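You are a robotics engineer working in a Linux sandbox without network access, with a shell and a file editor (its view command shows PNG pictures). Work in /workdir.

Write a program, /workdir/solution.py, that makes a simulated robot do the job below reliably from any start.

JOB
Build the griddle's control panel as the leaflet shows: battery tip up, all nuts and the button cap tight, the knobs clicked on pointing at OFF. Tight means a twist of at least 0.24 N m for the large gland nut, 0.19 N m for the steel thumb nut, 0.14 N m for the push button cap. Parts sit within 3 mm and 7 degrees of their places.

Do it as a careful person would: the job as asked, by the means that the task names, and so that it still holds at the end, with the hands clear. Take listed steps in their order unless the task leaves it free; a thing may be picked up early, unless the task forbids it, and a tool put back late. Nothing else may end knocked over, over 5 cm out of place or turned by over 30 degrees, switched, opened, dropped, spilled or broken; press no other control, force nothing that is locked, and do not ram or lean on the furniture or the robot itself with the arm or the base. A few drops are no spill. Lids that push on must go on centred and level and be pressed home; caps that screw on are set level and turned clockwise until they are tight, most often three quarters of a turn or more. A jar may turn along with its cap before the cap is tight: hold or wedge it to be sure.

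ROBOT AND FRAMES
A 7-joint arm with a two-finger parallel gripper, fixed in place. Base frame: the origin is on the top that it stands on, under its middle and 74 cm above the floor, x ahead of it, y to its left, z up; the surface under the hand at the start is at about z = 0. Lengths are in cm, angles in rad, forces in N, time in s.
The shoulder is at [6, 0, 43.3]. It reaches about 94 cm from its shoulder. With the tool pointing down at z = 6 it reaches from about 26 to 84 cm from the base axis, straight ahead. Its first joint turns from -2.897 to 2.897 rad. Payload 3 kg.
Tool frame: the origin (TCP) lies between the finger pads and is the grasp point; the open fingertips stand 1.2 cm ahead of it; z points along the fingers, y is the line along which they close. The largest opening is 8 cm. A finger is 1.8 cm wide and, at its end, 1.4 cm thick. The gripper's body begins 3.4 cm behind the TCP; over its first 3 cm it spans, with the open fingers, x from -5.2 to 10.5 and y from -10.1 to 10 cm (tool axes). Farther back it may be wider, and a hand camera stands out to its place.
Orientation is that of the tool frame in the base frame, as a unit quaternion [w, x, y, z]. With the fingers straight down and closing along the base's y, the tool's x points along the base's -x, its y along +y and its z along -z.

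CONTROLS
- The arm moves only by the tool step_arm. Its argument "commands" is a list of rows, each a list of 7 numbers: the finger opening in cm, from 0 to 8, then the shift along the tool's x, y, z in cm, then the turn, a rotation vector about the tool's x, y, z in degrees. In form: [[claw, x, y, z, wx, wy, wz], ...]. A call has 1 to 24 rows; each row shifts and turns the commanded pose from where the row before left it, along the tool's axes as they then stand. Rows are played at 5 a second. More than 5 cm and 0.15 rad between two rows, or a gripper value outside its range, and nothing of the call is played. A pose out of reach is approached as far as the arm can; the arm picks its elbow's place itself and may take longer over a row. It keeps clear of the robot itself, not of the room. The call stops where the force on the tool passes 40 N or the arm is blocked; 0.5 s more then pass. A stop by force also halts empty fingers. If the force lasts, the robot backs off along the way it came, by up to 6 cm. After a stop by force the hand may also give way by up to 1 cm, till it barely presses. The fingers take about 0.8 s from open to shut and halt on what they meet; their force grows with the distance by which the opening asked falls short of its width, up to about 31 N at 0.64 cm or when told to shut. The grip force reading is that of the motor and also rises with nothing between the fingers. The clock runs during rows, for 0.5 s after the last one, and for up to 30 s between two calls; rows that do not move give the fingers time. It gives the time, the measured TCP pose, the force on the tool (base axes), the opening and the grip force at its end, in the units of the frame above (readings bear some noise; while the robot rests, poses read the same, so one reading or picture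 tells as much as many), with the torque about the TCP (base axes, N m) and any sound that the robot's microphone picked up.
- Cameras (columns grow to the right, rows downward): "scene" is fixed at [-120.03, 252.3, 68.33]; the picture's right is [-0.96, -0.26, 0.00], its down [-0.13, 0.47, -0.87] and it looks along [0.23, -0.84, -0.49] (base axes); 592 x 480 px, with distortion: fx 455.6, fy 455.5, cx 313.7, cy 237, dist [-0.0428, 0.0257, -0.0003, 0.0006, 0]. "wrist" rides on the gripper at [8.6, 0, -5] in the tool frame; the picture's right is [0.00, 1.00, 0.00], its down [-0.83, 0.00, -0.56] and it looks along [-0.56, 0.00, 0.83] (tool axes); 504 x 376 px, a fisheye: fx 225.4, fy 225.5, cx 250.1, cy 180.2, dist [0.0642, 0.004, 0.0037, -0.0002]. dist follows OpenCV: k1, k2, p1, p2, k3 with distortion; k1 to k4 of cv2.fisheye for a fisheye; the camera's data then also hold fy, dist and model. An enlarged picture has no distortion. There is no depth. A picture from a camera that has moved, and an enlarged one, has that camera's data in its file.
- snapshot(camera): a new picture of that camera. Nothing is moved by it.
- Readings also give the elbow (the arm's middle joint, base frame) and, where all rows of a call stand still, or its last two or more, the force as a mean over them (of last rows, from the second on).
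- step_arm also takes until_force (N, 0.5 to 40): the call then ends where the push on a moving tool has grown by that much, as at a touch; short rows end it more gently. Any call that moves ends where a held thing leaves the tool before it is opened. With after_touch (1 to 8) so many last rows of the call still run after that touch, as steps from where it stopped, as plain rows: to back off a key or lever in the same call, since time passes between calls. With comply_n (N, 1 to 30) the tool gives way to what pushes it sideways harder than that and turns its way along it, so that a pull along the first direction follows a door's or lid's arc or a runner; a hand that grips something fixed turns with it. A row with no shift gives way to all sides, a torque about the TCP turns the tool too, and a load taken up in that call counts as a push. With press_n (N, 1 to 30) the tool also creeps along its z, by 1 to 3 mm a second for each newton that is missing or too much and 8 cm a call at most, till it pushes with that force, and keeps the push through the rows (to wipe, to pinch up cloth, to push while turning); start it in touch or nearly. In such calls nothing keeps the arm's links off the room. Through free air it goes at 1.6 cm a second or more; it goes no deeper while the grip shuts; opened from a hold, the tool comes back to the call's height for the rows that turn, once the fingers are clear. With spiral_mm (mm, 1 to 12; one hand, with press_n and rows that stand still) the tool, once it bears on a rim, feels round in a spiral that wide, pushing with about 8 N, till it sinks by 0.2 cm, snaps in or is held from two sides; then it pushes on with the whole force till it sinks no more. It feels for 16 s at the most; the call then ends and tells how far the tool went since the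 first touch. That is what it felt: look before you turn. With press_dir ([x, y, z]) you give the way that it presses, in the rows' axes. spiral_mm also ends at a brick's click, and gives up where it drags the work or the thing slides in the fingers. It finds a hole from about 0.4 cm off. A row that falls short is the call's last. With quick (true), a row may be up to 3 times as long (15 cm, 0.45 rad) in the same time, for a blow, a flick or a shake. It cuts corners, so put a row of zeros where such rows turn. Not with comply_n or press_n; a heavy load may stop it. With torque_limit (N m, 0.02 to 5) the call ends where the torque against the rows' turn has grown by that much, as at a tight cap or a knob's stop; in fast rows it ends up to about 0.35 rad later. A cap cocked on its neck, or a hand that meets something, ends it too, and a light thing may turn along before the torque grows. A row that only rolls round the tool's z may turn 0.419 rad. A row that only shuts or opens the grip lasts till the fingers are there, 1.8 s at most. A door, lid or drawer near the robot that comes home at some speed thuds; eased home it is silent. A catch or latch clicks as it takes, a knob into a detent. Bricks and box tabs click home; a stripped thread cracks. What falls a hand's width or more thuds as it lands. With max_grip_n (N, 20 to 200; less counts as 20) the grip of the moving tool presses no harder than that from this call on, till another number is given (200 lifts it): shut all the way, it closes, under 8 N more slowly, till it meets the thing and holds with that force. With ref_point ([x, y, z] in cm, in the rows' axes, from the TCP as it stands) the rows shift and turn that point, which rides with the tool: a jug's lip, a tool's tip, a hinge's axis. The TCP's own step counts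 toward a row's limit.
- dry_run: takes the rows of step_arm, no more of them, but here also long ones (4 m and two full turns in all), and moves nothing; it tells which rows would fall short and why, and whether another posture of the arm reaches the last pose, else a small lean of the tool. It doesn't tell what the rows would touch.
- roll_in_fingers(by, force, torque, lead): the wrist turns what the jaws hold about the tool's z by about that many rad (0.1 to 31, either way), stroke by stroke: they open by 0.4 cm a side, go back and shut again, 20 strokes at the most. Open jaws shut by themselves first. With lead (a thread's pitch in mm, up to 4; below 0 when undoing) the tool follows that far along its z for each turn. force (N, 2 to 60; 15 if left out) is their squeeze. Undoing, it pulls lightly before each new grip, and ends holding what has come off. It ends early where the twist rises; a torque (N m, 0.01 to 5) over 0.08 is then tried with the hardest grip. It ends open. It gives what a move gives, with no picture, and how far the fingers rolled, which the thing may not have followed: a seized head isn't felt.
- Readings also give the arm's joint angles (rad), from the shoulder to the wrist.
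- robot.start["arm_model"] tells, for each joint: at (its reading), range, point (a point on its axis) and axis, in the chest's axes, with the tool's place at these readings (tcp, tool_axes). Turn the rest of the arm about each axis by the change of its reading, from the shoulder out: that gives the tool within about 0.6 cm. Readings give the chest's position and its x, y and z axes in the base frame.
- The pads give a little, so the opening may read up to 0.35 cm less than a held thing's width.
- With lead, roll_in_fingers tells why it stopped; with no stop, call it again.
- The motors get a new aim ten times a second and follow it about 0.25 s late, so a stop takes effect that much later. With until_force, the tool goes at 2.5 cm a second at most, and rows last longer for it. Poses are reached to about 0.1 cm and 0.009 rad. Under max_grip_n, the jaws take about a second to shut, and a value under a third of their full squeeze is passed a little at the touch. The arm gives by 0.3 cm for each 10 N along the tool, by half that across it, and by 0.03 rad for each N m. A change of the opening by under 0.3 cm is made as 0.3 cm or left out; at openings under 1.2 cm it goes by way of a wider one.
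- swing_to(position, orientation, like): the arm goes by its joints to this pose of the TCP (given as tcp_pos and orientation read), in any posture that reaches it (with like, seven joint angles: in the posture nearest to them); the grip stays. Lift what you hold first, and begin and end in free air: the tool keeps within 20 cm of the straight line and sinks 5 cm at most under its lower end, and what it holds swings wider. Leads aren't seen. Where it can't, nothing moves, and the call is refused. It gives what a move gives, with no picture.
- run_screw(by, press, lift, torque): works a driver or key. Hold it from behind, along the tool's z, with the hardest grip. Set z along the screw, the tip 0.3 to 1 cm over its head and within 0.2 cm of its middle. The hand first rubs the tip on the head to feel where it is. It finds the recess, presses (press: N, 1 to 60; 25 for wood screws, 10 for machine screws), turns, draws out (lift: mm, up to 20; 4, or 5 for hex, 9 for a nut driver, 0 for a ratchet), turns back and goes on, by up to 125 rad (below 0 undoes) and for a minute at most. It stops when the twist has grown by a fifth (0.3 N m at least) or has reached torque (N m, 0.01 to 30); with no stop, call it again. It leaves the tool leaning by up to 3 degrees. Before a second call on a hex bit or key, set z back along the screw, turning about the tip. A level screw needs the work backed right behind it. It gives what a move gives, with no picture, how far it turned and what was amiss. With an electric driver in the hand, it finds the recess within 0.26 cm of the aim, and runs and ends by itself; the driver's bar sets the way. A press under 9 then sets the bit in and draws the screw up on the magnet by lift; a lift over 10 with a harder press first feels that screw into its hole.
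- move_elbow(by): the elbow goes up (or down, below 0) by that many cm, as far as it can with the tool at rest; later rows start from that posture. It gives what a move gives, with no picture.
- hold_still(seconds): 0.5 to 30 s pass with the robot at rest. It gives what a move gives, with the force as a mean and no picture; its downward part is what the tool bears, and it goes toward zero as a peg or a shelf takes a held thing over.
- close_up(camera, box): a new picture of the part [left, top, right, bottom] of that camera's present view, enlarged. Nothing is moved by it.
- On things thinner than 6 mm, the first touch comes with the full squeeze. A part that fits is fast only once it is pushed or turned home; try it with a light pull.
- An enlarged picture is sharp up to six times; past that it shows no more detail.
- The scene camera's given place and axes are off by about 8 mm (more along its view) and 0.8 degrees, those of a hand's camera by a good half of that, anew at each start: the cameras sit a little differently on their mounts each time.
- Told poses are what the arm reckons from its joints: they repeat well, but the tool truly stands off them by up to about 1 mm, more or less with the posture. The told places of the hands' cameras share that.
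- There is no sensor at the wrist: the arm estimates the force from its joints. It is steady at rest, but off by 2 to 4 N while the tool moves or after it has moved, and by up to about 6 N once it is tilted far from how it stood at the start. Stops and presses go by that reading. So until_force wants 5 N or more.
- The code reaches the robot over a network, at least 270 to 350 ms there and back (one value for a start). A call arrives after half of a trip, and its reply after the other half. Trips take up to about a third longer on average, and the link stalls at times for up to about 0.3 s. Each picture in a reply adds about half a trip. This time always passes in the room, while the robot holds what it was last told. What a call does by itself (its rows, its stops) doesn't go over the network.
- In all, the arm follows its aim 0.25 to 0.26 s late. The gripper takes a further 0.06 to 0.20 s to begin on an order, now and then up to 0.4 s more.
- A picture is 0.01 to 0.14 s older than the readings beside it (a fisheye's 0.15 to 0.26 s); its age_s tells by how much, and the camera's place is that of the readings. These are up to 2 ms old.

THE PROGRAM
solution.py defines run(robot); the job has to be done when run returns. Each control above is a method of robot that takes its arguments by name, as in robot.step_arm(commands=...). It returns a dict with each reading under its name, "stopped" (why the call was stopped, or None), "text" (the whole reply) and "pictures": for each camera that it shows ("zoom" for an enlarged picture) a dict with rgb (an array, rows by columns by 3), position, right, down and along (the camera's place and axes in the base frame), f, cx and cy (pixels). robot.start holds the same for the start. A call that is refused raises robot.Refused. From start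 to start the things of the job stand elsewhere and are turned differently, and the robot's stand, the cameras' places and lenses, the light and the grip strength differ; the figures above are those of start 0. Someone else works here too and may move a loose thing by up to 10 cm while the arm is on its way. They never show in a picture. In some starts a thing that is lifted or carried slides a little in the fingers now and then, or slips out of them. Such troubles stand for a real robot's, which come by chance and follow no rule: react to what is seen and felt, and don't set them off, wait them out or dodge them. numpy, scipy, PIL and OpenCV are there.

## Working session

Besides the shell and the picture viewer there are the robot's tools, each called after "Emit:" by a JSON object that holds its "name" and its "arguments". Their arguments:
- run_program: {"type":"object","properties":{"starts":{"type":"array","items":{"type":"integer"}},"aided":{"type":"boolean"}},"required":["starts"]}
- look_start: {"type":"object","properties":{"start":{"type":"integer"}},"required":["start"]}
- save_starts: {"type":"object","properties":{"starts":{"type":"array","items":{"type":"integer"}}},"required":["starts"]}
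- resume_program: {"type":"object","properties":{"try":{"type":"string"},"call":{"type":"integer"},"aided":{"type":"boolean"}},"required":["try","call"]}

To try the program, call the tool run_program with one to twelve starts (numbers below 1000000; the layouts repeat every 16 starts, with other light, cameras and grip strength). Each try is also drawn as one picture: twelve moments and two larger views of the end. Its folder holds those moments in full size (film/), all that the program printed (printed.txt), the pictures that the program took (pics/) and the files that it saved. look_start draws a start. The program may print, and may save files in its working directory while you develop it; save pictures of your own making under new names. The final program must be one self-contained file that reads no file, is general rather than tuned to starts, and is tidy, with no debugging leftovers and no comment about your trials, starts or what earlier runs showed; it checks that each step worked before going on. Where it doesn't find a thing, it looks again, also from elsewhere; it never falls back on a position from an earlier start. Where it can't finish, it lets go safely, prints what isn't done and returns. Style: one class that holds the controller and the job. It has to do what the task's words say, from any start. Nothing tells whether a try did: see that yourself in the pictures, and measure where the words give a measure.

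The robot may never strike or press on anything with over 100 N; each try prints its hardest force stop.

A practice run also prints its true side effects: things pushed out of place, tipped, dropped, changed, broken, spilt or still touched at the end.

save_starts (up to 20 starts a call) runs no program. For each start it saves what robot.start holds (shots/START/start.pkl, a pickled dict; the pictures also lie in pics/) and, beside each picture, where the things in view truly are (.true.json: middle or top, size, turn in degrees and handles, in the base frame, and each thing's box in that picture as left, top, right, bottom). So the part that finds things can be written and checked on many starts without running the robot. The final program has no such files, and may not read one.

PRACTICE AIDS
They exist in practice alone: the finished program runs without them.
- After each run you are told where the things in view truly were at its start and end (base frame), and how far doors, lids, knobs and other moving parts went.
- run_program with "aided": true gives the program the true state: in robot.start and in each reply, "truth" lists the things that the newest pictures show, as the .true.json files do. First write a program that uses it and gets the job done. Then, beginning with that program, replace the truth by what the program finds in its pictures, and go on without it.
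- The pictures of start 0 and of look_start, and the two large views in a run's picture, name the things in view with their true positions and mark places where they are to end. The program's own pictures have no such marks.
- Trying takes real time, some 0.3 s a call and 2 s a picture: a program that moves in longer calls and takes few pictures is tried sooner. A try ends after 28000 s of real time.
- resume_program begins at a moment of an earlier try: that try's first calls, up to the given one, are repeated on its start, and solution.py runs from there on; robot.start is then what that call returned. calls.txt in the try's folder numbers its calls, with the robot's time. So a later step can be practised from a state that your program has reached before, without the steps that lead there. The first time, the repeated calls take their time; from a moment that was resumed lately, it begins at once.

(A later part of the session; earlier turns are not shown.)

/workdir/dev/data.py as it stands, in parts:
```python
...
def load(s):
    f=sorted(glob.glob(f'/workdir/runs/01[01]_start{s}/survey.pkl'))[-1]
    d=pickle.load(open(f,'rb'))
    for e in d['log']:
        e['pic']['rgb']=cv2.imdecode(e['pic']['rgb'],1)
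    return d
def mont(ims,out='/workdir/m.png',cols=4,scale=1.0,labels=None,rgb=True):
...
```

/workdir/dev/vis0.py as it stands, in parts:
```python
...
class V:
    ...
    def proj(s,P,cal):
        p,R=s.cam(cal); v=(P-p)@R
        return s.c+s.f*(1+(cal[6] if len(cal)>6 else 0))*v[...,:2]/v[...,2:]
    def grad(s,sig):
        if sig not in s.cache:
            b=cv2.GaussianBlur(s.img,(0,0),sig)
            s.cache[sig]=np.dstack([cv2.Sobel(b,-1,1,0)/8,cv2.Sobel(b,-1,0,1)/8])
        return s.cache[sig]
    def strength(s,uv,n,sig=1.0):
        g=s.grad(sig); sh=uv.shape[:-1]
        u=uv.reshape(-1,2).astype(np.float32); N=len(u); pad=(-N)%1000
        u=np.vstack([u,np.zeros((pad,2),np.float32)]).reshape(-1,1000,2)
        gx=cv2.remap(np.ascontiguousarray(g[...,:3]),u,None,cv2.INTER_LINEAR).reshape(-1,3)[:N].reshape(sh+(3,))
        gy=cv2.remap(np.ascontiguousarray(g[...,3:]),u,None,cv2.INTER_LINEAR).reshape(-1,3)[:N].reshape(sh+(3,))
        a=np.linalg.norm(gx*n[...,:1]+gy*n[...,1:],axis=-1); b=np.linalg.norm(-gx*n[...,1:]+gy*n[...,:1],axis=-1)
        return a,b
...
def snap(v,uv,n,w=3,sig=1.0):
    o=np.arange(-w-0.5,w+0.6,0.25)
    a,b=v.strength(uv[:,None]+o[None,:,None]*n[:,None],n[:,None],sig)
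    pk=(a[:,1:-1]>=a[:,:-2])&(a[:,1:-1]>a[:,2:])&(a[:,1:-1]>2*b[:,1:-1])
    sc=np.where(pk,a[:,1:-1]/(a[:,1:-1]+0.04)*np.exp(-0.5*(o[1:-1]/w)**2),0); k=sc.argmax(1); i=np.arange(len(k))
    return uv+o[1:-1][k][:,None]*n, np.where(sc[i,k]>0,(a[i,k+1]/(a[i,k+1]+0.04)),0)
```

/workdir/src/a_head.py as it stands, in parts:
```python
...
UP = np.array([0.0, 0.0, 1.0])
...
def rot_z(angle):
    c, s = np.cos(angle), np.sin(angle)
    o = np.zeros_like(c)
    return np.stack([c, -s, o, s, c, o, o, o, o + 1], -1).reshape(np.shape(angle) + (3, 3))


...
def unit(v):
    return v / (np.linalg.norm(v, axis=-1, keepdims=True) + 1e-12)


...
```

```bash
cd /workdir; cat > src/a_shapes.py <<'EOF'

# Turned shapes as (radius, height) profiles that run round the material.
SPINDLE = ((0, 0), (0.63, 0), (0.75, 0.12), (0.75, 1.3), (0.65, 1.4), (0.5, 1.4), (0.5, 7.27),
           (0.37, 7.4), (0, 7.4))
BUSH = ((0.55, 0.05), (0.6, 0), (0.72, 0), (0.77, 0.05), (0.77, 1.55), (0.72, 1.6), (0.6, 1.6),
        (0.55, 1.55))
GLAND_NUT = ((1.36, 0), (1.68, 0), (1.68, 1.5), (1.65, 1.74), (1.59, 1.8), (0.61, 1.8), (0.55, 1.74),
             (0.55, 1.5), (1.36, 1.5))
BATTERY = ((0, 0), (0.7, 0), (0.7, 3.8), (0.7, 4.8), (0.6, 4.9), (0.27, 4.9), (0.27, 5.05), (0, 5.05))
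THUMB_NUT = ((0.33, 0), (1.17, 0), (1.17, 1.5), (0.38, 1.5), (0.33, 1.45))
CAP = ((1.3, 0), (1.57, 0), (1.57, 1.7), (1.53, 1.94), (1.47, 2.0), (0.9, 2.0), (0.9, 2.32), (0.82, 2.4),
       (0, 2.4), (0, 1.7), (1.3, 1.7))
BEZEL = ((0.55, 0), (0.8, 0), (0.8, 1.0), (2.13, 1.0), (2.13, 1.42), (2.05, 1.5), (0.65, 1.5), (0.55, 1.4))
KNOB = ((0, 0), (1.75, 0), (1.75, 1.5), (1.67, 1.58), (0, 1.58))
VALVE = ((0.83, 1.5), (0, 1.5), (0, 0.6), (1.5, 0.6), (1.5, 1.2), (1.2, 1.2), (1.2, 3.4), (1.31, 3.5), (1.31, 4.37), (1.2, 4.5),
         (0.93, 4.5), (0.83, 4.38))
TUBE = ((0, 0.6), (1.6, 0.6), (1.6, 2.0), (1.2, 2.0), (1.2, 6.4), (1.1, 6.5), (0.88, 6.5), (0.78, 6.4), (0.78, 2.0), (0, 2.0))
POST = ((0, 0.6), (0.7, 0.6), (0.7, 6.0), (0.3, 6.0), (0.3, 7.9), (0.2, 8.0), (0, 8.0))
EOF
cat > dev/vis1.py <<'EOF'
from dev.vis0 import *
exec(open('/workdir/src/a_shapes.py').read())
from functools import lru_cache
@lru_cache(None)
def raster(profile):
    m=np.zeros((1000,300),np.uint8); cv2.fillPoly(m,[np.round((np.array(profile)+[0,0.1])*100).astype(np.int32)],1)
    return cv2.erode(m,np.ones((3,3)))>0
def outline(profile,eye,spacing=0.08):
    """returns idx0,idx1,share,angle for visible samples"""
    pr=np.array(profile,float); S=[]
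    for i,(r,z) in enumerate(pr):
        if r>0:
            a=np.linspace(0,2*np.pi,int(2*np.pi*r/spacing),endpoint=False); S.append(np.c_[0*a+i,0*a+i,0*a,a])
        j=(i+1)%len(pr)
        if pr[j,1]-z>0.25 and r>0 and np.hypot(*eye[:2])>r:
            t=np.linspace(0,1,int((pr[j,1]-z)/spacing)+2)[1:-1]
            for sg in(1,-1): S.append(np.c_[0*t+i,0*t+j,t,0*t+np.arctan2(eye[1],eye[0])+sg*np.arccos(r/np.hypot(*eye[:2]))])
    S=np.vstack(S); P,T=pts(pr,S)
    ray=P[:,None]+unit(eye-P)[:,None]*(0.04*1.12**np.arange(48))[:,None]
    hid=raster(profile)[np.clip(np.round((ray[...,2]+0.1)*100).astype(int),0,999),np.clip(np.round(np.hypot(ray[...,0],ray[...,1])*100).astype(int),0,299)].any(1)
    return S[~hid]
def pts(pr,S):
    i,j=S[:,0].astype(int),S[:,1].astype(int); rz=pr[i]+(pr[j]-pr[i])*S[:,2:3]; a=S[:,3]
    P=np.c_[rz[:,0]*np.cos(a),rz[:,0]*np.sin(a),rz[:,1]]
    T=np.where((i==j)[:,None],np.c_[-np.sin(a),np.cos(a),0*a],[0,0,1.0])
    return P,T
def feat(v,sig):
    k=('F',sig)
    if k not in v.cache:
        g=v.grad(sig)*sig; gx,gy=g[...,:3],g[...,3:]; a=(gx*gx).sum(-1); b=(gy*gy).sum(-1)
        v.cache[k]=((a-b)+2j*(gx*gy).sum(-1))/(a+b+0.04**2)
    return v.cache[k]
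def search(v,profile,pos,cal,reach,sig=2.0):
    eye=v.cam(cal)[0]; S=outline(profile,eye-pos,0.15); P,T=pts(np.array(profile,float),S)
    step=1.5*sig*np.linalg.norm(eye-pos)/v.f; o=np.arange(-int(reach/step),int(reach/step)+1)*step
    G=np.stack(np.meshgrid(o,o,[0]),-1).reshape(-1,3)
    uv,n=pn(v,P+pos,T,cal); e=(n[:,0]-1j*n[:,1])**2
    u=np.clip(np.round(v.proj(P+pos+G[:,None],cal)).astype(int),0,503)
    sc=(feat(v,sig)[u[...,1],u[...,0]]*e).real.mean(1)
    return pos+G[sc.argmax()],sc.max()
def fit(v,profile,pos,cal,slack,it=4):
    pr=np.array(profile,float); x=np.zeros(3)
    for i in range(it):
        S=outline(profile,v.cam(cal)[0]-pos-x); P,T=pts(pr,S); uv,n=pn(v,P+pos+x,T,cal); q,w=snap(v,uv,n,3 if i<2 else 2)
        x=least_squares(lambda x:np.r_[((v.proj(P+pos+x,cal)-q)*n).sum(1)*w,x/slack],x,loss='soft_l1',f_scale=0.5).x
    r=((v.proj(P+pos+x,cal)-q)*n).sum(1)
    return pos+x,(w*(np.abs(r)<1.2)).mean(),(S,q,n,w)
def draw(v,profile,pos,cal,size=500,k=2,mid=None):
    im=cv2.resize(v.rgb,None,fx=k,fy=k,interpolation=cv2.INTER_CUBIC); im=np.clip((im/255.)**0.6*255,0,255).astype(np.uint8)
    P,T=pts(np.array(profile,float),outline(profile,v.cam(cal)[0]-pos,0.12)); U=(v.proj(P+pos,cal)+0.5)*k-0.5
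    for u in U: cv2.circle(im,tuple(np.round(u).astype(int).tolist()),1,(0,255,0),-1)
    u=(U.min(0)+U.max(0))/2; return cv2.getRectSubPix(im,(size,size),(float(u[0]),float(u[1])))
EOF
cat > t.py <<'EOF'
from dev.vis1 import *
out={}
TOP=((0.83,3.9),(1.31,3.9),(1.31, 4.37), (1.2, 4.5),(0.93, 4.5), (0.83, 4.38))
for s in range(14):
    d=load(s); M=[t for t in d['truth'] if t['name']=='gas manifold'][0]
    Rm=rot_z(np.radians(M['yaw'])); C=(np.array(M['centre'])+Rm@[0,-0.22,0])*[1,1,0]
    vs=[V(e) for e in d['log'] if e['tag']=='cal']
    z=np.zeros(6); meas=[]
    for v in vs:
        ray=unit(C+[0,0,4.5]-v.p)
        p,sc=max((search(v,TOP,C+ray*k,z,1.3) for k in(-1,-0.5,0,0.5,1)),key=lambda a:a[1])
        p,sc=search(v,TOP,p,z,0.08,1.0)
        p,q,_=fit(v,TOP,p,z,np.ones(3),6); X=p+[0,0,4.5]
        meas.append((v.proj(X,z),np.linalg.norm(X-v.p),q,sc))
    def res(x,raw=False):
        r=[]
        for v,(uv,dist,_,_) in zip(vs,meas):
            X=np.r_[x[6:8],4.5]; r.append(np.r_[(v.proj(X,x[:6])-uv)*dist/v.f,(np.linalg.norm(X-v.cam(x[:6])[0])-dist)*(1 if raw else 0.3)])
        return np.array(r) if raw else np.r_[np.ravel(r)/0.02,x[:3]/0.4,x[3:6]/0.008]
    x=least_squares(res,np.r_[z,C[:2]],x_scale=np.r_[[1]*3,[0.05]*3,1,1],loss='soft_l1').x
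    print(s,x[:3],np.degrees(x[3:6]),Rm.T@(np.r_[x[6:8],4]-M['centre']),'max mm',(np.abs(res(x,True)).max(0)*10).round(2),np.round([m[2] for m in meas],2))
    out[s]=x
pickle.dump(out,open('dev/cal0.pkl','wb'))
print(np.mean([x[:6] for x in out.values()],0))
EOF
time python3 t.py
```

```text
0 [-0.152  0.166 -0.163] [-0.394  0.028 -0.228] [ 0.03 -0.2   0.  ] max mm [0.13 0.13 0.51] [0.58 0.57 0.61 0.58 0.66 0.64]
1 [0.568 0.376 0.733] [ 0.026 -0.051 -0.291] [ 0.048 -0.173  0.   ] max mm [0.15 0.11 0.15] [0.6  0.62 0.62 0.57 0.6  0.69 0.68 0.67]
2 [-0.09  -0.177  0.678] [-0.32   0.11   0.163] [-0.061 -0.269  0.   ] max mm [0.14 0.31 0.8 ] [0.54 0.58 0.59 0.55 0.54 0.64 0.63 0.64]
3 [-0.096  0.529 -0.165] [-0.093 -0.877 -0.328] [-0.018 -0.093  0.   ] max mm [0.15 0.13 0.74] [0.54 0.62 0.58 0.57 0.57 0.61 0.59]
4 [-0.05  -0.138  0.199] [ 0.07  -0.276 -0.153] [ 0.01  -0.211  0.   ] max mm [0.1  0.11 0.39] [0.59 0.64 0.63 0.61 0.6  0.64 0.67]
5 [-0.488 -0.184  1.283] [0.28  0.399 0.268] [-0.006 -0.2    0.   ] max mm [0.11 0.27 0.36] [0.58 0.6  0.62 0.58 0.57 0.66 0.61]
6 [-0.202  0.044 -0.195] [-0.273  0.055  0.13 ] [ 0.047 -0.192  0.   ] max mm [0.33 0.15 1.31] [0.59 0.64 0.66 0.59 0.62 0.71 0.69 0.61]
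7 [-0.331 -0.335  0.101] [-0.381  0.068 -0.14 ] [-0.054 -0.172  0.   ] max mm [0.02 0.05 0.8 ] [0.61 0.56 0.64 0.6 ]
8 [-0.09   0.25   0.382] [-0.047 -0.178  0.268] [ 0.055 -0.297  0.   ] max mm [0.14 0.28 0.63] [0.57 0.6  0.63 0.59 0.6  0.63 0.62]
9 [-0.043 -0.191 -0.498] [-0.202 -0.169  0.035] [ 0.092 -0.271  0.   ] max mm [0.17 0.14 1.08] [0.59 0.64 0.63 0.55 0.62 0.69 0.67 0.67]
10 [0.148 0.283 0.352] [ 0.152 -0.306 -0.209] [-0.017 -0.339  0.   ] max mm [0.15 0.13 0.22] [0.52 0.57 0.63 0.59 0.69 0.53]
11 [-0.197  0.012  0.204] [ 0.217  0.247 -0.288] [-0.033 -0.237  0.   ] max mm [0.37 0.33 1.78] [0.61 0.62 0.64 0.57 0.58 0.63 0.68 0.68]
12 [-0.167 -0.232 -0.09 ] [-0.291 -0.555  0.053] [ 0.078 -0.26   0.   ] max mm [0.11 0.09 0.81] [0.55 0.6  0.63 0.55 0.59 0.63 0.63]
13 [ 0.179 -0.541  0.521] [-0.274 -0.401 -0.275] [ 0.043 -0.168  0.   ] max mm [0.1  0.07 0.48] [0.62 0.58 0.65 0.64]
[-0.072 -0.01   0.239 -0.002 -0.002 -0.001]
real	0m38.007s
user	0m37.313s
sys	0m0.746s
```

```bash
cd /workdir; cat > t.py <<'EOF'
from dev.vis1 import *
cal=pickle.load(open('dev/cal0.pkl','rb'))
SH={'brass valve spindle':SPINDLE,'white seal bush':BUSH,'large gland nut':GLAND_NUT,'red igniter battery':BATTERY,'steel thumb nut':THUMB_NUT,'push button cap':CAP,'chrome bezel':BEZEL,'burner knob':KNOB}
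R={k:[] for k in SH}; ims={}
for s in range(0,14):
    d=load(s); c=cal[s][:6]
    for e in d['log']:
        if e['tag'] in SH:
            v=V(e); t=e['true']; p0=np.r_[t['centre'][:2],t['foot_top_z'][0]]
            p,sc=search(v,SH[e['tag']],p0,c,0.4); p,sc=search(v,SH[e['tag']],p,c,0.08,1.0)
            p,q,_=fit(v,SH[e['tag']],p,c,np.array([1,1,1e-4]))
            w=unit((p-v.p)*[1,1,0]); tanv=np.linalg.norm((p-v.p)[:2])/(v.p[2]-t['foot_top_z'][1])
            R[e['tag']].append([(p-p0)@w/tanv,(p-p0)@np.cross(UP,w),q,sc])
            if s==4: ims[e['tag']]=draw(v,SH[e['tag']],p,c,660)
for k,r in R.items(): r=np.array(r); print(k,r.mean(0),r.std(0),r.min(0)[2:])
mont(list(ims.values()),cols=3)
EOF
time python3 t.py
```

```text
brass valve spindle [0.006 0.001 0.357 0.561] [0.166 0.078 0.041 0.033] [0.283 0.497]
white seal bush [-0.092  0.003  0.377  0.681] [0.087 0.05  0.029 0.045] [0.324 0.537]
large gland nut [-0.072 -0.008  0.491  0.78 ] [0.078 0.076 0.058 0.03 ] [0.413 0.697]
red igniter battery [-0.069  0.003  0.49   0.635] [0.085 0.052 0.075 0.039] [0.323 0.575]
steel thumb nut [-0.179 -0.009  0.388  0.596] [0.133 0.062 0.024 0.043] [0.332 0.513]
push button cap [-0.197 -0.004  0.395  0.665] [0.1   0.077 0.028 0.023] [0.338 0.616]
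chrome bezel [-0.057 -0.003  0.315  0.542] [0.133 0.061 0.027 0.056] [0.265 0.419]
burner knob [ 0.087 -0.005  0.386  0.557] [0.118 0.061 0.046 0.036] [0.28  0.466]
real	0m37.696s
user	0m36.678s
sys	0m0.475s
```

View /workdir/m.png

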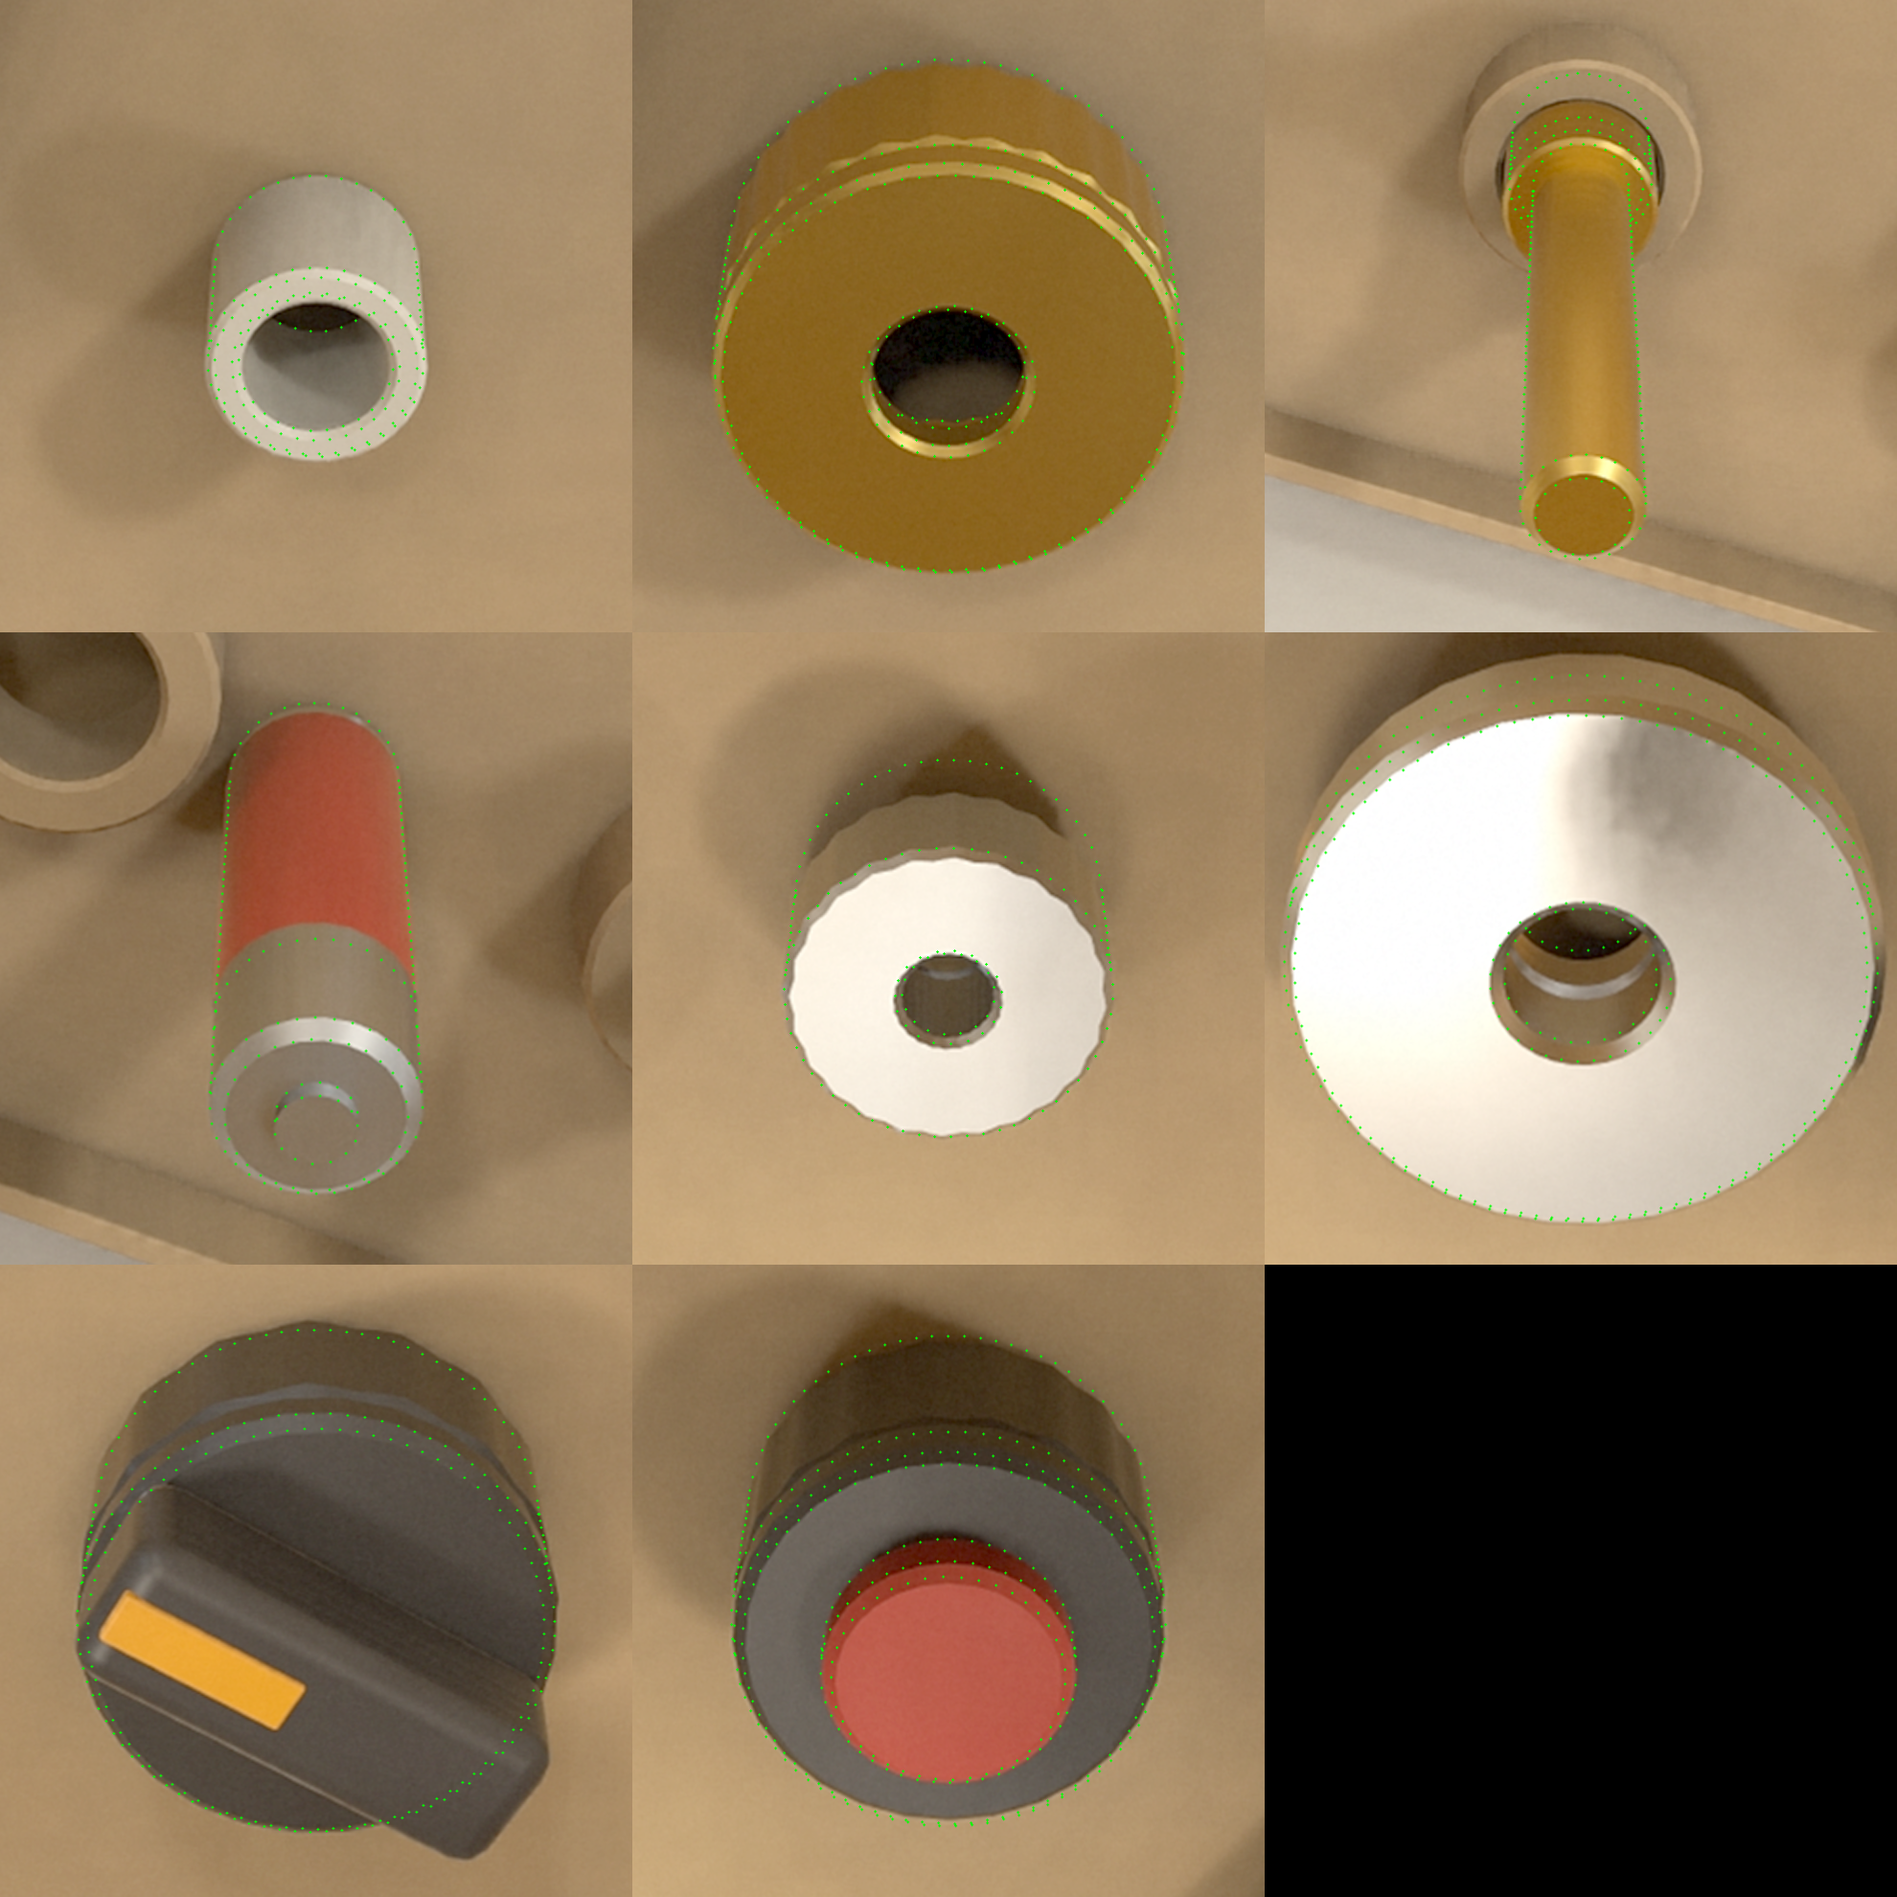

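```bash
cd /workdir; cat > src/a_shapes.py <<'EOF'

# Turned shapes as (radius, height) profiles that run round the material.
SPINDLE = ((0, 0), (0.63, 0), (0.75, 0.12), (0.75, 1.7), (0.68, 1.8), (0.5, 1.8), (0.5, 7.28),
           (0.38, 7.4), (0, 7.4))
BUSH = ((0.55, 0.05), (0.6, 0), (0.72, 0), (0.77, 0.05), (0.77, 1.55), (0.72, 1.6), (0.6, 1.6),
        (0.55, 1.55))
GLAND_NUT = ((1.36, 0), (1.68, 0), (1.68, 1.5), (1.65, 1.74), (1.59, 1.8), (0.61, 1.8), (0.55, 1.74),
             (0.55, 1.5), (1.36, 1.5))
BATTERY = ((0, 0), (0.7, 0), (0.7, 3.65), (0.7, 4.8), (0.6, 4.9), (0.27, 4.9), (0.27, 5.05), (0, 5.05))
THUMB_NUT = ((0.33, 0), (0.7, 0), (0.7, 0.6), (1.17, 0.6), (1.17, 1.45), (1.12, 1.5), (0.38, 1.5), (0.33, 1.45))
CAP = ((1.3, 0), (1.57, 0), (1.57, 1.6), (1.53, 1.9), (1.45, 2.0), (0.9, 2.0), (0.9, 2.3), (0.8, 2.4),
       (0, 2.4), (0, 1.7), (1.3, 1.7))
BEZEL = ((0.55, 0), (0.8, 0), (0.8, 0.7), (2.15, 0.7), (2.15, 1.4), (2.05, 1.5), (0.65, 1.5), (0.55, 1.4))
KNOB = ((0, 0), (1.77, 0), (1.77, 1.2), (1.72, 1.5), (1.64, 1.58), (0, 1.58))
VALVE = ((0.83, 1.6), (0, 1.6), (0, 0.6), (1.5, 0.6), (1.5, 1.2), (1.2, 1.2), (1.2, 3.4), (1.31, 3.5), (1.31, 4.47), (1.2, 4.6),
         (0.93, 4.6), (0.83, 4.48))
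TUBE = ((0, 0.6), (1.5, 0.6), (1.5, 2.0), (1.15, 2.0), (1.15, 6.9), (1.05, 7.0), (0.88, 7.0), (0.78, 6.9), (0.78, 2.0), (0, 2.0))
POST = ((0, 0.6), (0.7, 0.6), (0.7, 6.2), (0.3, 6.2), (0.3, 7.9), (0.2, 8.0), (0, 8.0))
EOF
cat > t.py <<'EOF'
from dev.vis1 import *
cal=pickle.load(open('dev/cal0.pkl','rb'))
for s in cal:
    cal[s][:3]-=np.array([0,-0.562,0.827])*0.1
pickle.dump(cal,open('dev/cal1.pkl','wb'))
# rectified side views of stations: resample the picture on the vertical plane through the axis
ims=[]
for s in (4,7):
    d=load(s); c=cal[s][:6]; M=[t for t in d['truth'] if t['name']=='gas manifold'][0]
    Rm=rot_z(np.radians(M['yaw'])); C=np.r_[cal[s][6:8],0]
    for tag,u,sh in (('man-13.4',-13.4,POST),('man-7',-8,TUBE),('man8',7,VALVE),('man13.4',13.4,POST)):
        v=V([e for e in d['log'] if e['tag']==tag][0]); p0=C+Rm@[u,0,0]
        p,sc=search(v,sh,p0,c,1.2); p,sc=search(v,sh,p,c,0.08,1.0); p,q,_=fit(v,sh,p,c,np.array([1,1,1e-4]))
        print(s,tag,Rm.T@(p-C),q,Rm.T@unit((p-v.p)*[1,1,0])); ims.append(draw(v,sh,p,c,720))
mont(ims,cols=4,scale=0.7)
EOF
time python3 t.py
```

```text
4 man-13.4 [-13.481   0.045  -0.   ] 0.2874343402559737 [0.531 0.847 0.   ]
4 man-7 [-7.421 -0.183 -0.   ] 0.2452216913743456 [ 0.752 -0.659  0.   ]
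4 man8 [ 7.193 -0.033 -0.   ] 0.4936385557254882 [ 0.342 -0.94   0.   ]
4 man13.4 [13.472 -0.038  0.   ] 0.3662294254447098 [ 0.184 -0.983  0.   ]
7 man-13.4 [-13.51    0.126   0.   ] 0.3372166702979908 [ 0.32  -0.947  0.   ]
7 man-7 [-7.735 -0.411  0.   ] 0.23898555478867545 [ 0.079 -0.997  0.   ]
7 man8 [ 7.193 -0.033  0.   ] 0.47931781203487084 [-0.511 -0.859  0.   ]
7 man13.4 [13.561 -0.087 -0.   ] 0.3014504110455225 [-0.653 -0.757  0.   ]
real	0m3.565s
user	0m3.463s
sys	0m0.233s
```

View /workdir/m.png

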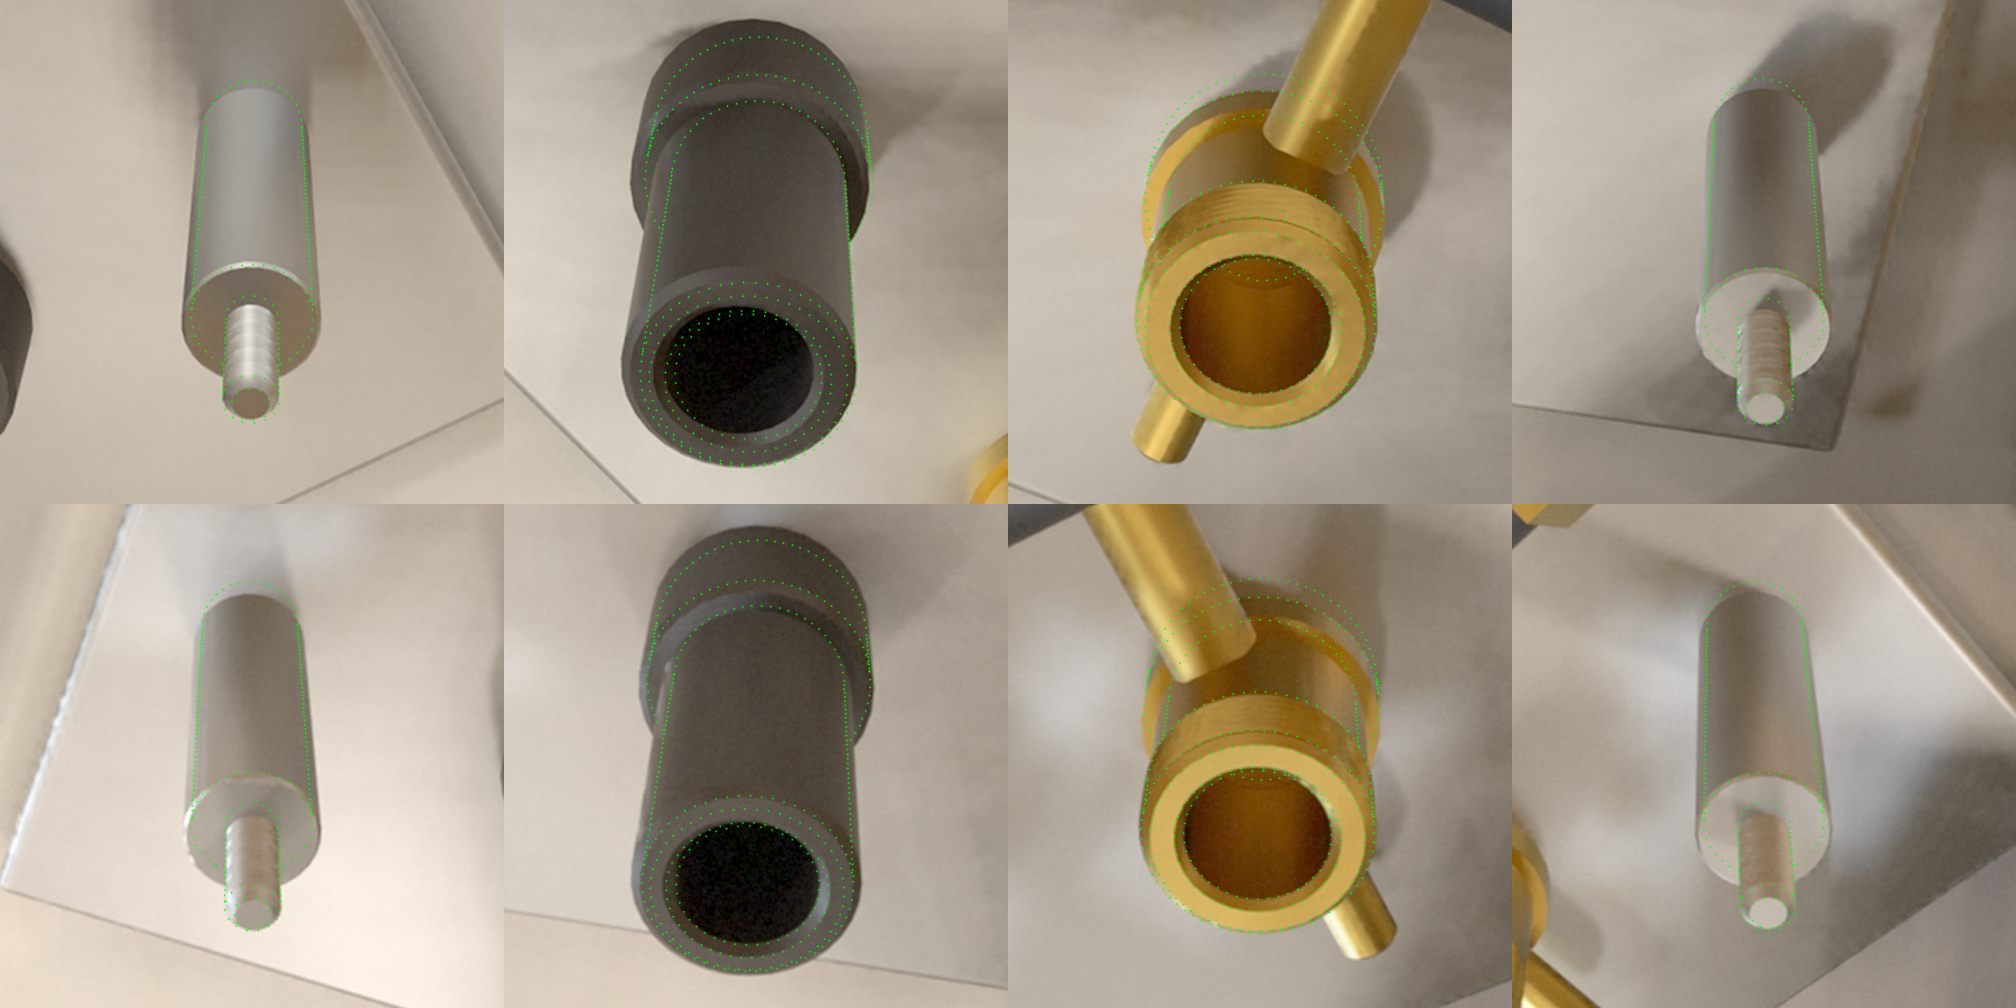

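```bash
cd /workdir; sed -i 's/^TUBE = .*/TUBE = ((0, 0.8), (1.5, 0.8), (1.5, 2.6), (1.25, 2.6), (1.25, 7.45), (1.1, 7.6), (0.9, 7.6), (0.78, 7.48), (0.78, 2.6), (0, 2.6))/; s/^POST = .*/POST = ((0, 0.8), (0.75, 0.8), (0.75, 6.2), (0.3, 6.2), (0.3, 7.87), (0.18, 8.0), (0, 8.0))/' src/a_shapes.py
cat > t.py <<'EOF'
from dev.vis1 import *
import matplotlib; matplotlib.use('Agg'); import matplotlib.pyplot as plt
cal=pickle.load(open('dev/cal1.pkl','rb'))
def rz(v,p,c,rs,zs):
    eye=v.cam(c)[0]; a0=np.arctan2(*(eye-p)[1::-1]); out=[]
    for sec in (np.linspace(-0.5,0.5,9),np.pi+np.linspace(-0.5,0.5,9),np.r_[np.linspace(1.1,1.7,5),-np.linspace(1.1,1.7,5)]):
        a=a0+sec; R,Z,A=np.meshgrid(rs,zs,a); P=p+np.stack([R*np.cos(A),R*np.sin(A),Z],-1); T=np.stack([-np.sin(A),np.cos(A),0*A],-1)
        uv,n=pn(v,P,T,c); s,b=v.strength(uv,n,0.7); out.append((np.maximum(s-b,0)/(s+0.06)).mean(-1))
    return np.dstack(out)
acc={}; pos={}
for s in range(14):
    d=load(s); c=cal[s][:6]; M=[t for t in d['truth'] if t['name']=='gas manifold'][0]
    Rm=rot_z(np.radians(M['yaw'])); C=np.r_[cal[s][6:8],0]; F={}
    for tag,u,sh in (('man-13.4',-13.5,POST),('man-7',-7.8,TUBE),('man8',7.2,VALVE),('man13.4',13.5,POST)):
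        v=V([e for e in d['log'] if e['tag']==tag][0]); p0=C+Rm@[u,0,0]
        p,sc=search(v,sh,p0,c,0.5); p,sc=search(v,sh,p,c,0.08,1.0); p,q,_=fit(v,sh,p,c,np.array([1,1,1e-4])); F[tag]=(v,p,q)
    ex=unit(F['man8'][1]-C); Rm=np.c_[ex,np.cross(UP,ex),UP]
    for tag,(v,p,q) in F.items():
        pos.setdefault(tag,[]).append(np.r_[(Rm.T@(p-C))[:2],(Rm.T@unit((p-v.p)*[1,1,0]))[:2],q])
        k={'man-7':'tube','man8':'valve'}.get(tag,'post')
        acc.setdefault(k,[]).append(rz(v,p,c,np.arange(0.01,1.8,0.01),np.arange(0,8.4,0.02)))
for k,a in pos.items():
    a=np.array(a); A=np.zeros((2*len(a),2)); A[::2,0]=1; A[:,1]=a[:,2:4].ravel(); x=np.linalg.lstsq(A,a[:,:2].ravel(),rcond=None)[0]
    print(k,'u, along',x,'res',np.abs(A@x-a[:,:2].ravel()).max(),'q',a[:,4].min(),a[:,4].mean())
fig,ax=plt.subplots(1,3,figsize=(16,19))
for a,(k,m),sh in zip(ax,acc.items(),(POST,TUBE,VALVE)):
    m=np.mean(m,0); a.imshow(np.clip(m/0.6,0,1),origin='lower',extent=(0.005,1.795,-0.01,8.39),aspect='auto'); a.set_title(k); a.plot(*np.array(sh).T,'w+'); a.set_yticks(np.arange(0,8.4,0.2)); a.set_xticks(np.arange(0,1.8,0.2))
plt.tight_layout(); plt.savefig('m.png',dpi=90)
EOF
time python3 t.py
```

```text
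Traceback (most recent call last):
  File "/workdir/t.py", line 2, in <module>
    import matplotlib; matplotlib.use('Agg'); import matplotlib.pyplot as plt
    ^^^^^^^^^^^^^^^^^
ModuleNotFoundError: No module named 'matplotlib'

real	0m0.703s
user	0m0.739s
sys	0m0.098s
```

View /workdir/m.png

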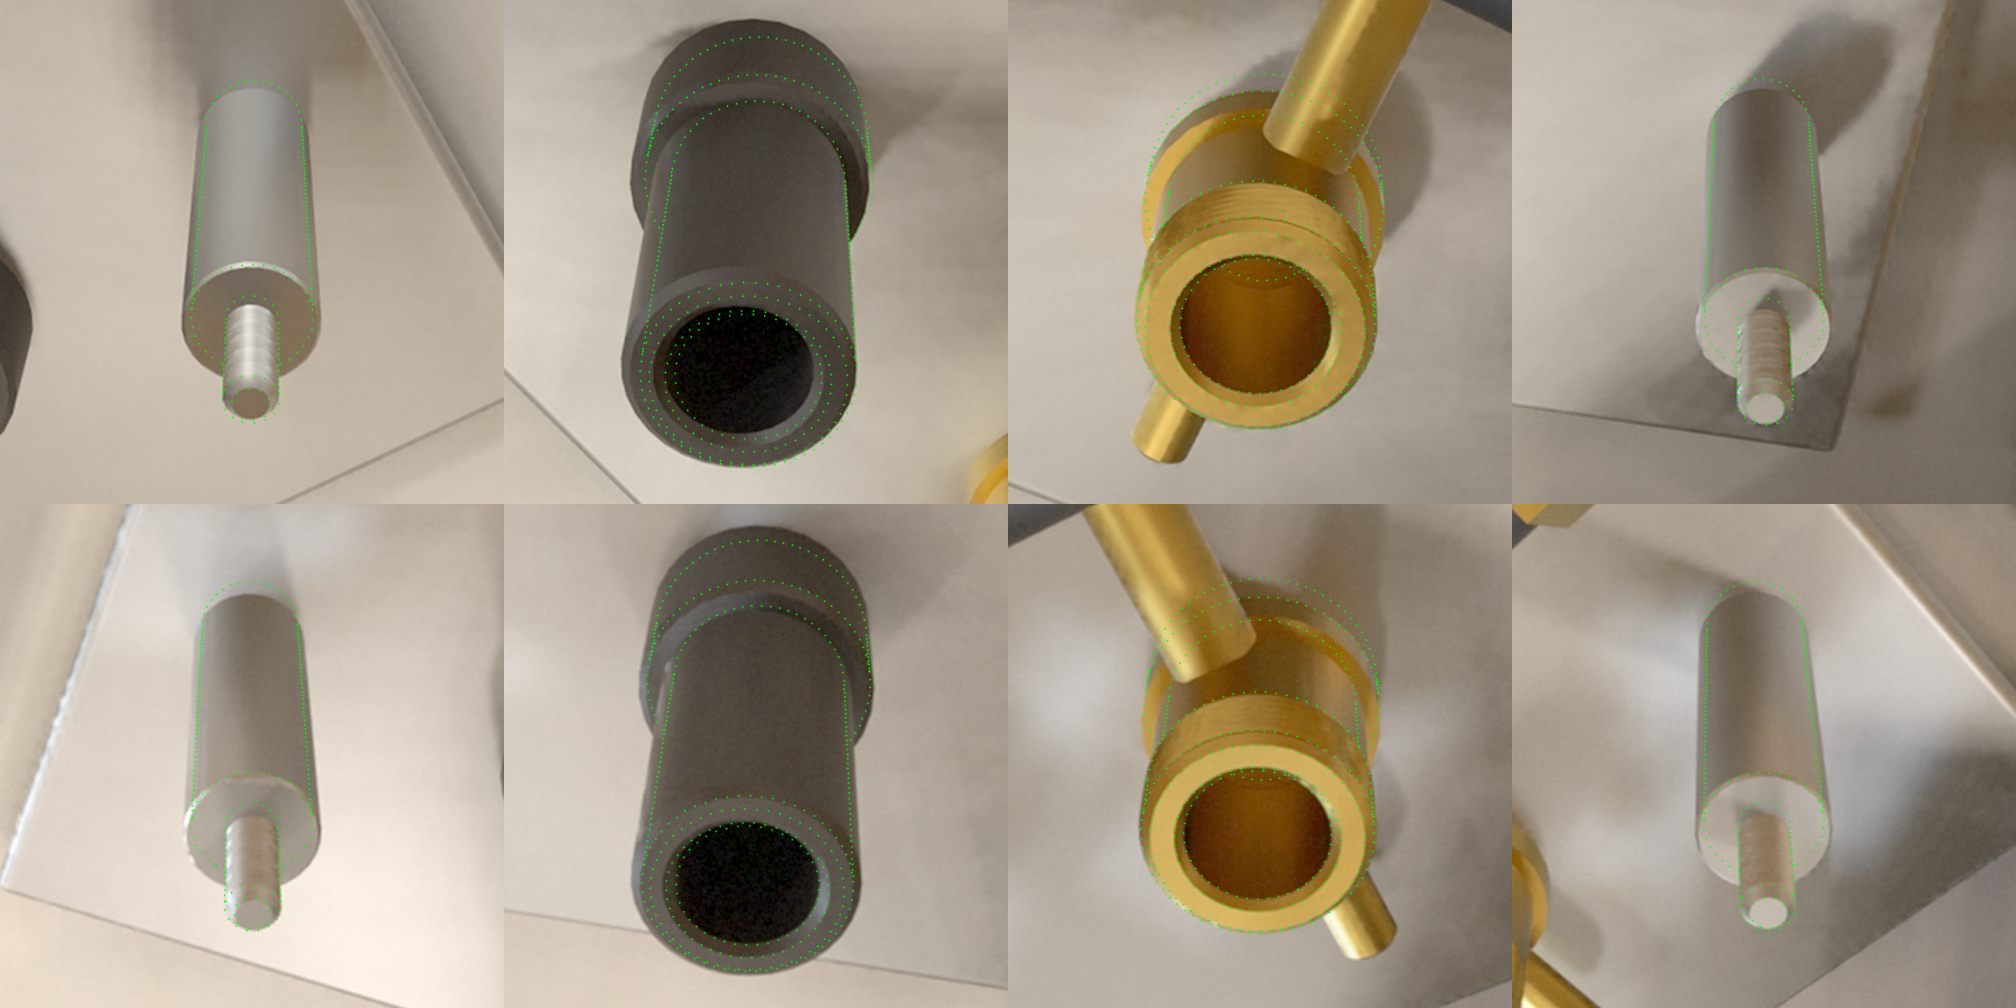

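```bash
cd /workdir; cat >> dev/vis1.py <<'EOF'
def rz(v,p,c,rs,zs):
    eye=v.cam(c)[0]; a0=np.arctan2(*(eye-p)[1::-1]); out=[]
    for sec in (np.linspace(-0.5,0.5,9),np.pi+np.linspace(-0.5,0.5,9),np.r_[np.linspace(1.1,1.7,5),-np.linspace(1.1,1.7,5)]):
        a=a0+sec; R,Z,A=np.meshgrid(rs,zs,a); P=p+np.stack([R*np.cos(A),R*np.sin(A),Z],-1); T=np.stack([-np.sin(A),np.cos(A),0*A],-1)
        uv,n=pn(v,P,T,c); s,b=v.strength(uv,n,0.7); out.append((np.maximum(s-b,0)/(s+0.06)).mean(-1))
    return np.dstack(out)
def rzplot(m,rs,zs,sh,kr=300,kz=200):
    dr,dz=rs[1]-rs[0],zs[1]-zs[0]
    im=cv2.resize((np.clip(m/0.6,0,1)*255).astype(np.uint8)[::-1],None,fx=kr*dr,fy=kz*dz,interpolation=cv2.INTER_LINEAR)
    X=lambda r:int(round((r-rs[0]+dr/2)*kr)); Y=lambda z:int(round((zs[-1]+dz/2-z)*kz))
    for z in np.arange(np.ceil(zs[0]*5)/5,zs[-1],0.2): cv2.line(im,(0,Y(z)),(8,Y(z)),(255,255,255)); cv2.putText(im,'%.1f'%z,(9,Y(z)+4),0,0.4,(255,255,255))
    for r in np.arange(0.2,rs[-1],0.2): cv2.line(im,(X(r),0),(X(r),8),(255,255,255)); cv2.putText(im,'%.1f'%r,(X(r)-10,20),0,0.4,(255,255,255))
    for r,z in sh: cv2.drawMarker(im,(X(r),Y(z)),(255,255,0),cv2.MARKER_CROSS,9)
    return im
EOF
python3 - <<'EOF'
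s=open('/workdir/t.py').read()
s=s.replace("import matplotlib; matplotlib.use('Agg'); import matplotlib.pyplot as plt\n","")
s=s[:s.index('fig,ax')]+"mont([rzplot(np.mean(m,0),np.arange(0.01,1.8,0.01),np.arange(0,8.4,0.02),sh) for m,sh in zip(acc.values(),(POST,TUBE,VALVE))],cols=3)\n"
open('/workdir/t.py','w').write(s)
EOF
time python3 t.py
```

```text
man-13.4 u, along [-13.503   0.035] res 0.1594941653361476 q 0.2352151304848392 0.35760343243291853
man-7 u, along [-7.793  0.002] res 0.08610507788547442 q 0.19953175354267358 0.2518394293262196
man8 u, along [7.192 0.006] res 0.15558441511220344 q 0.44816376406586866 0.4838596862615413
man13.4 u, along [13.55   0.043] res 0.1470795767490509 q 0.23156012001173046 0.37151705160089804
real	1m5.787s
user	1m3.688s
sys	0m3.651s
```

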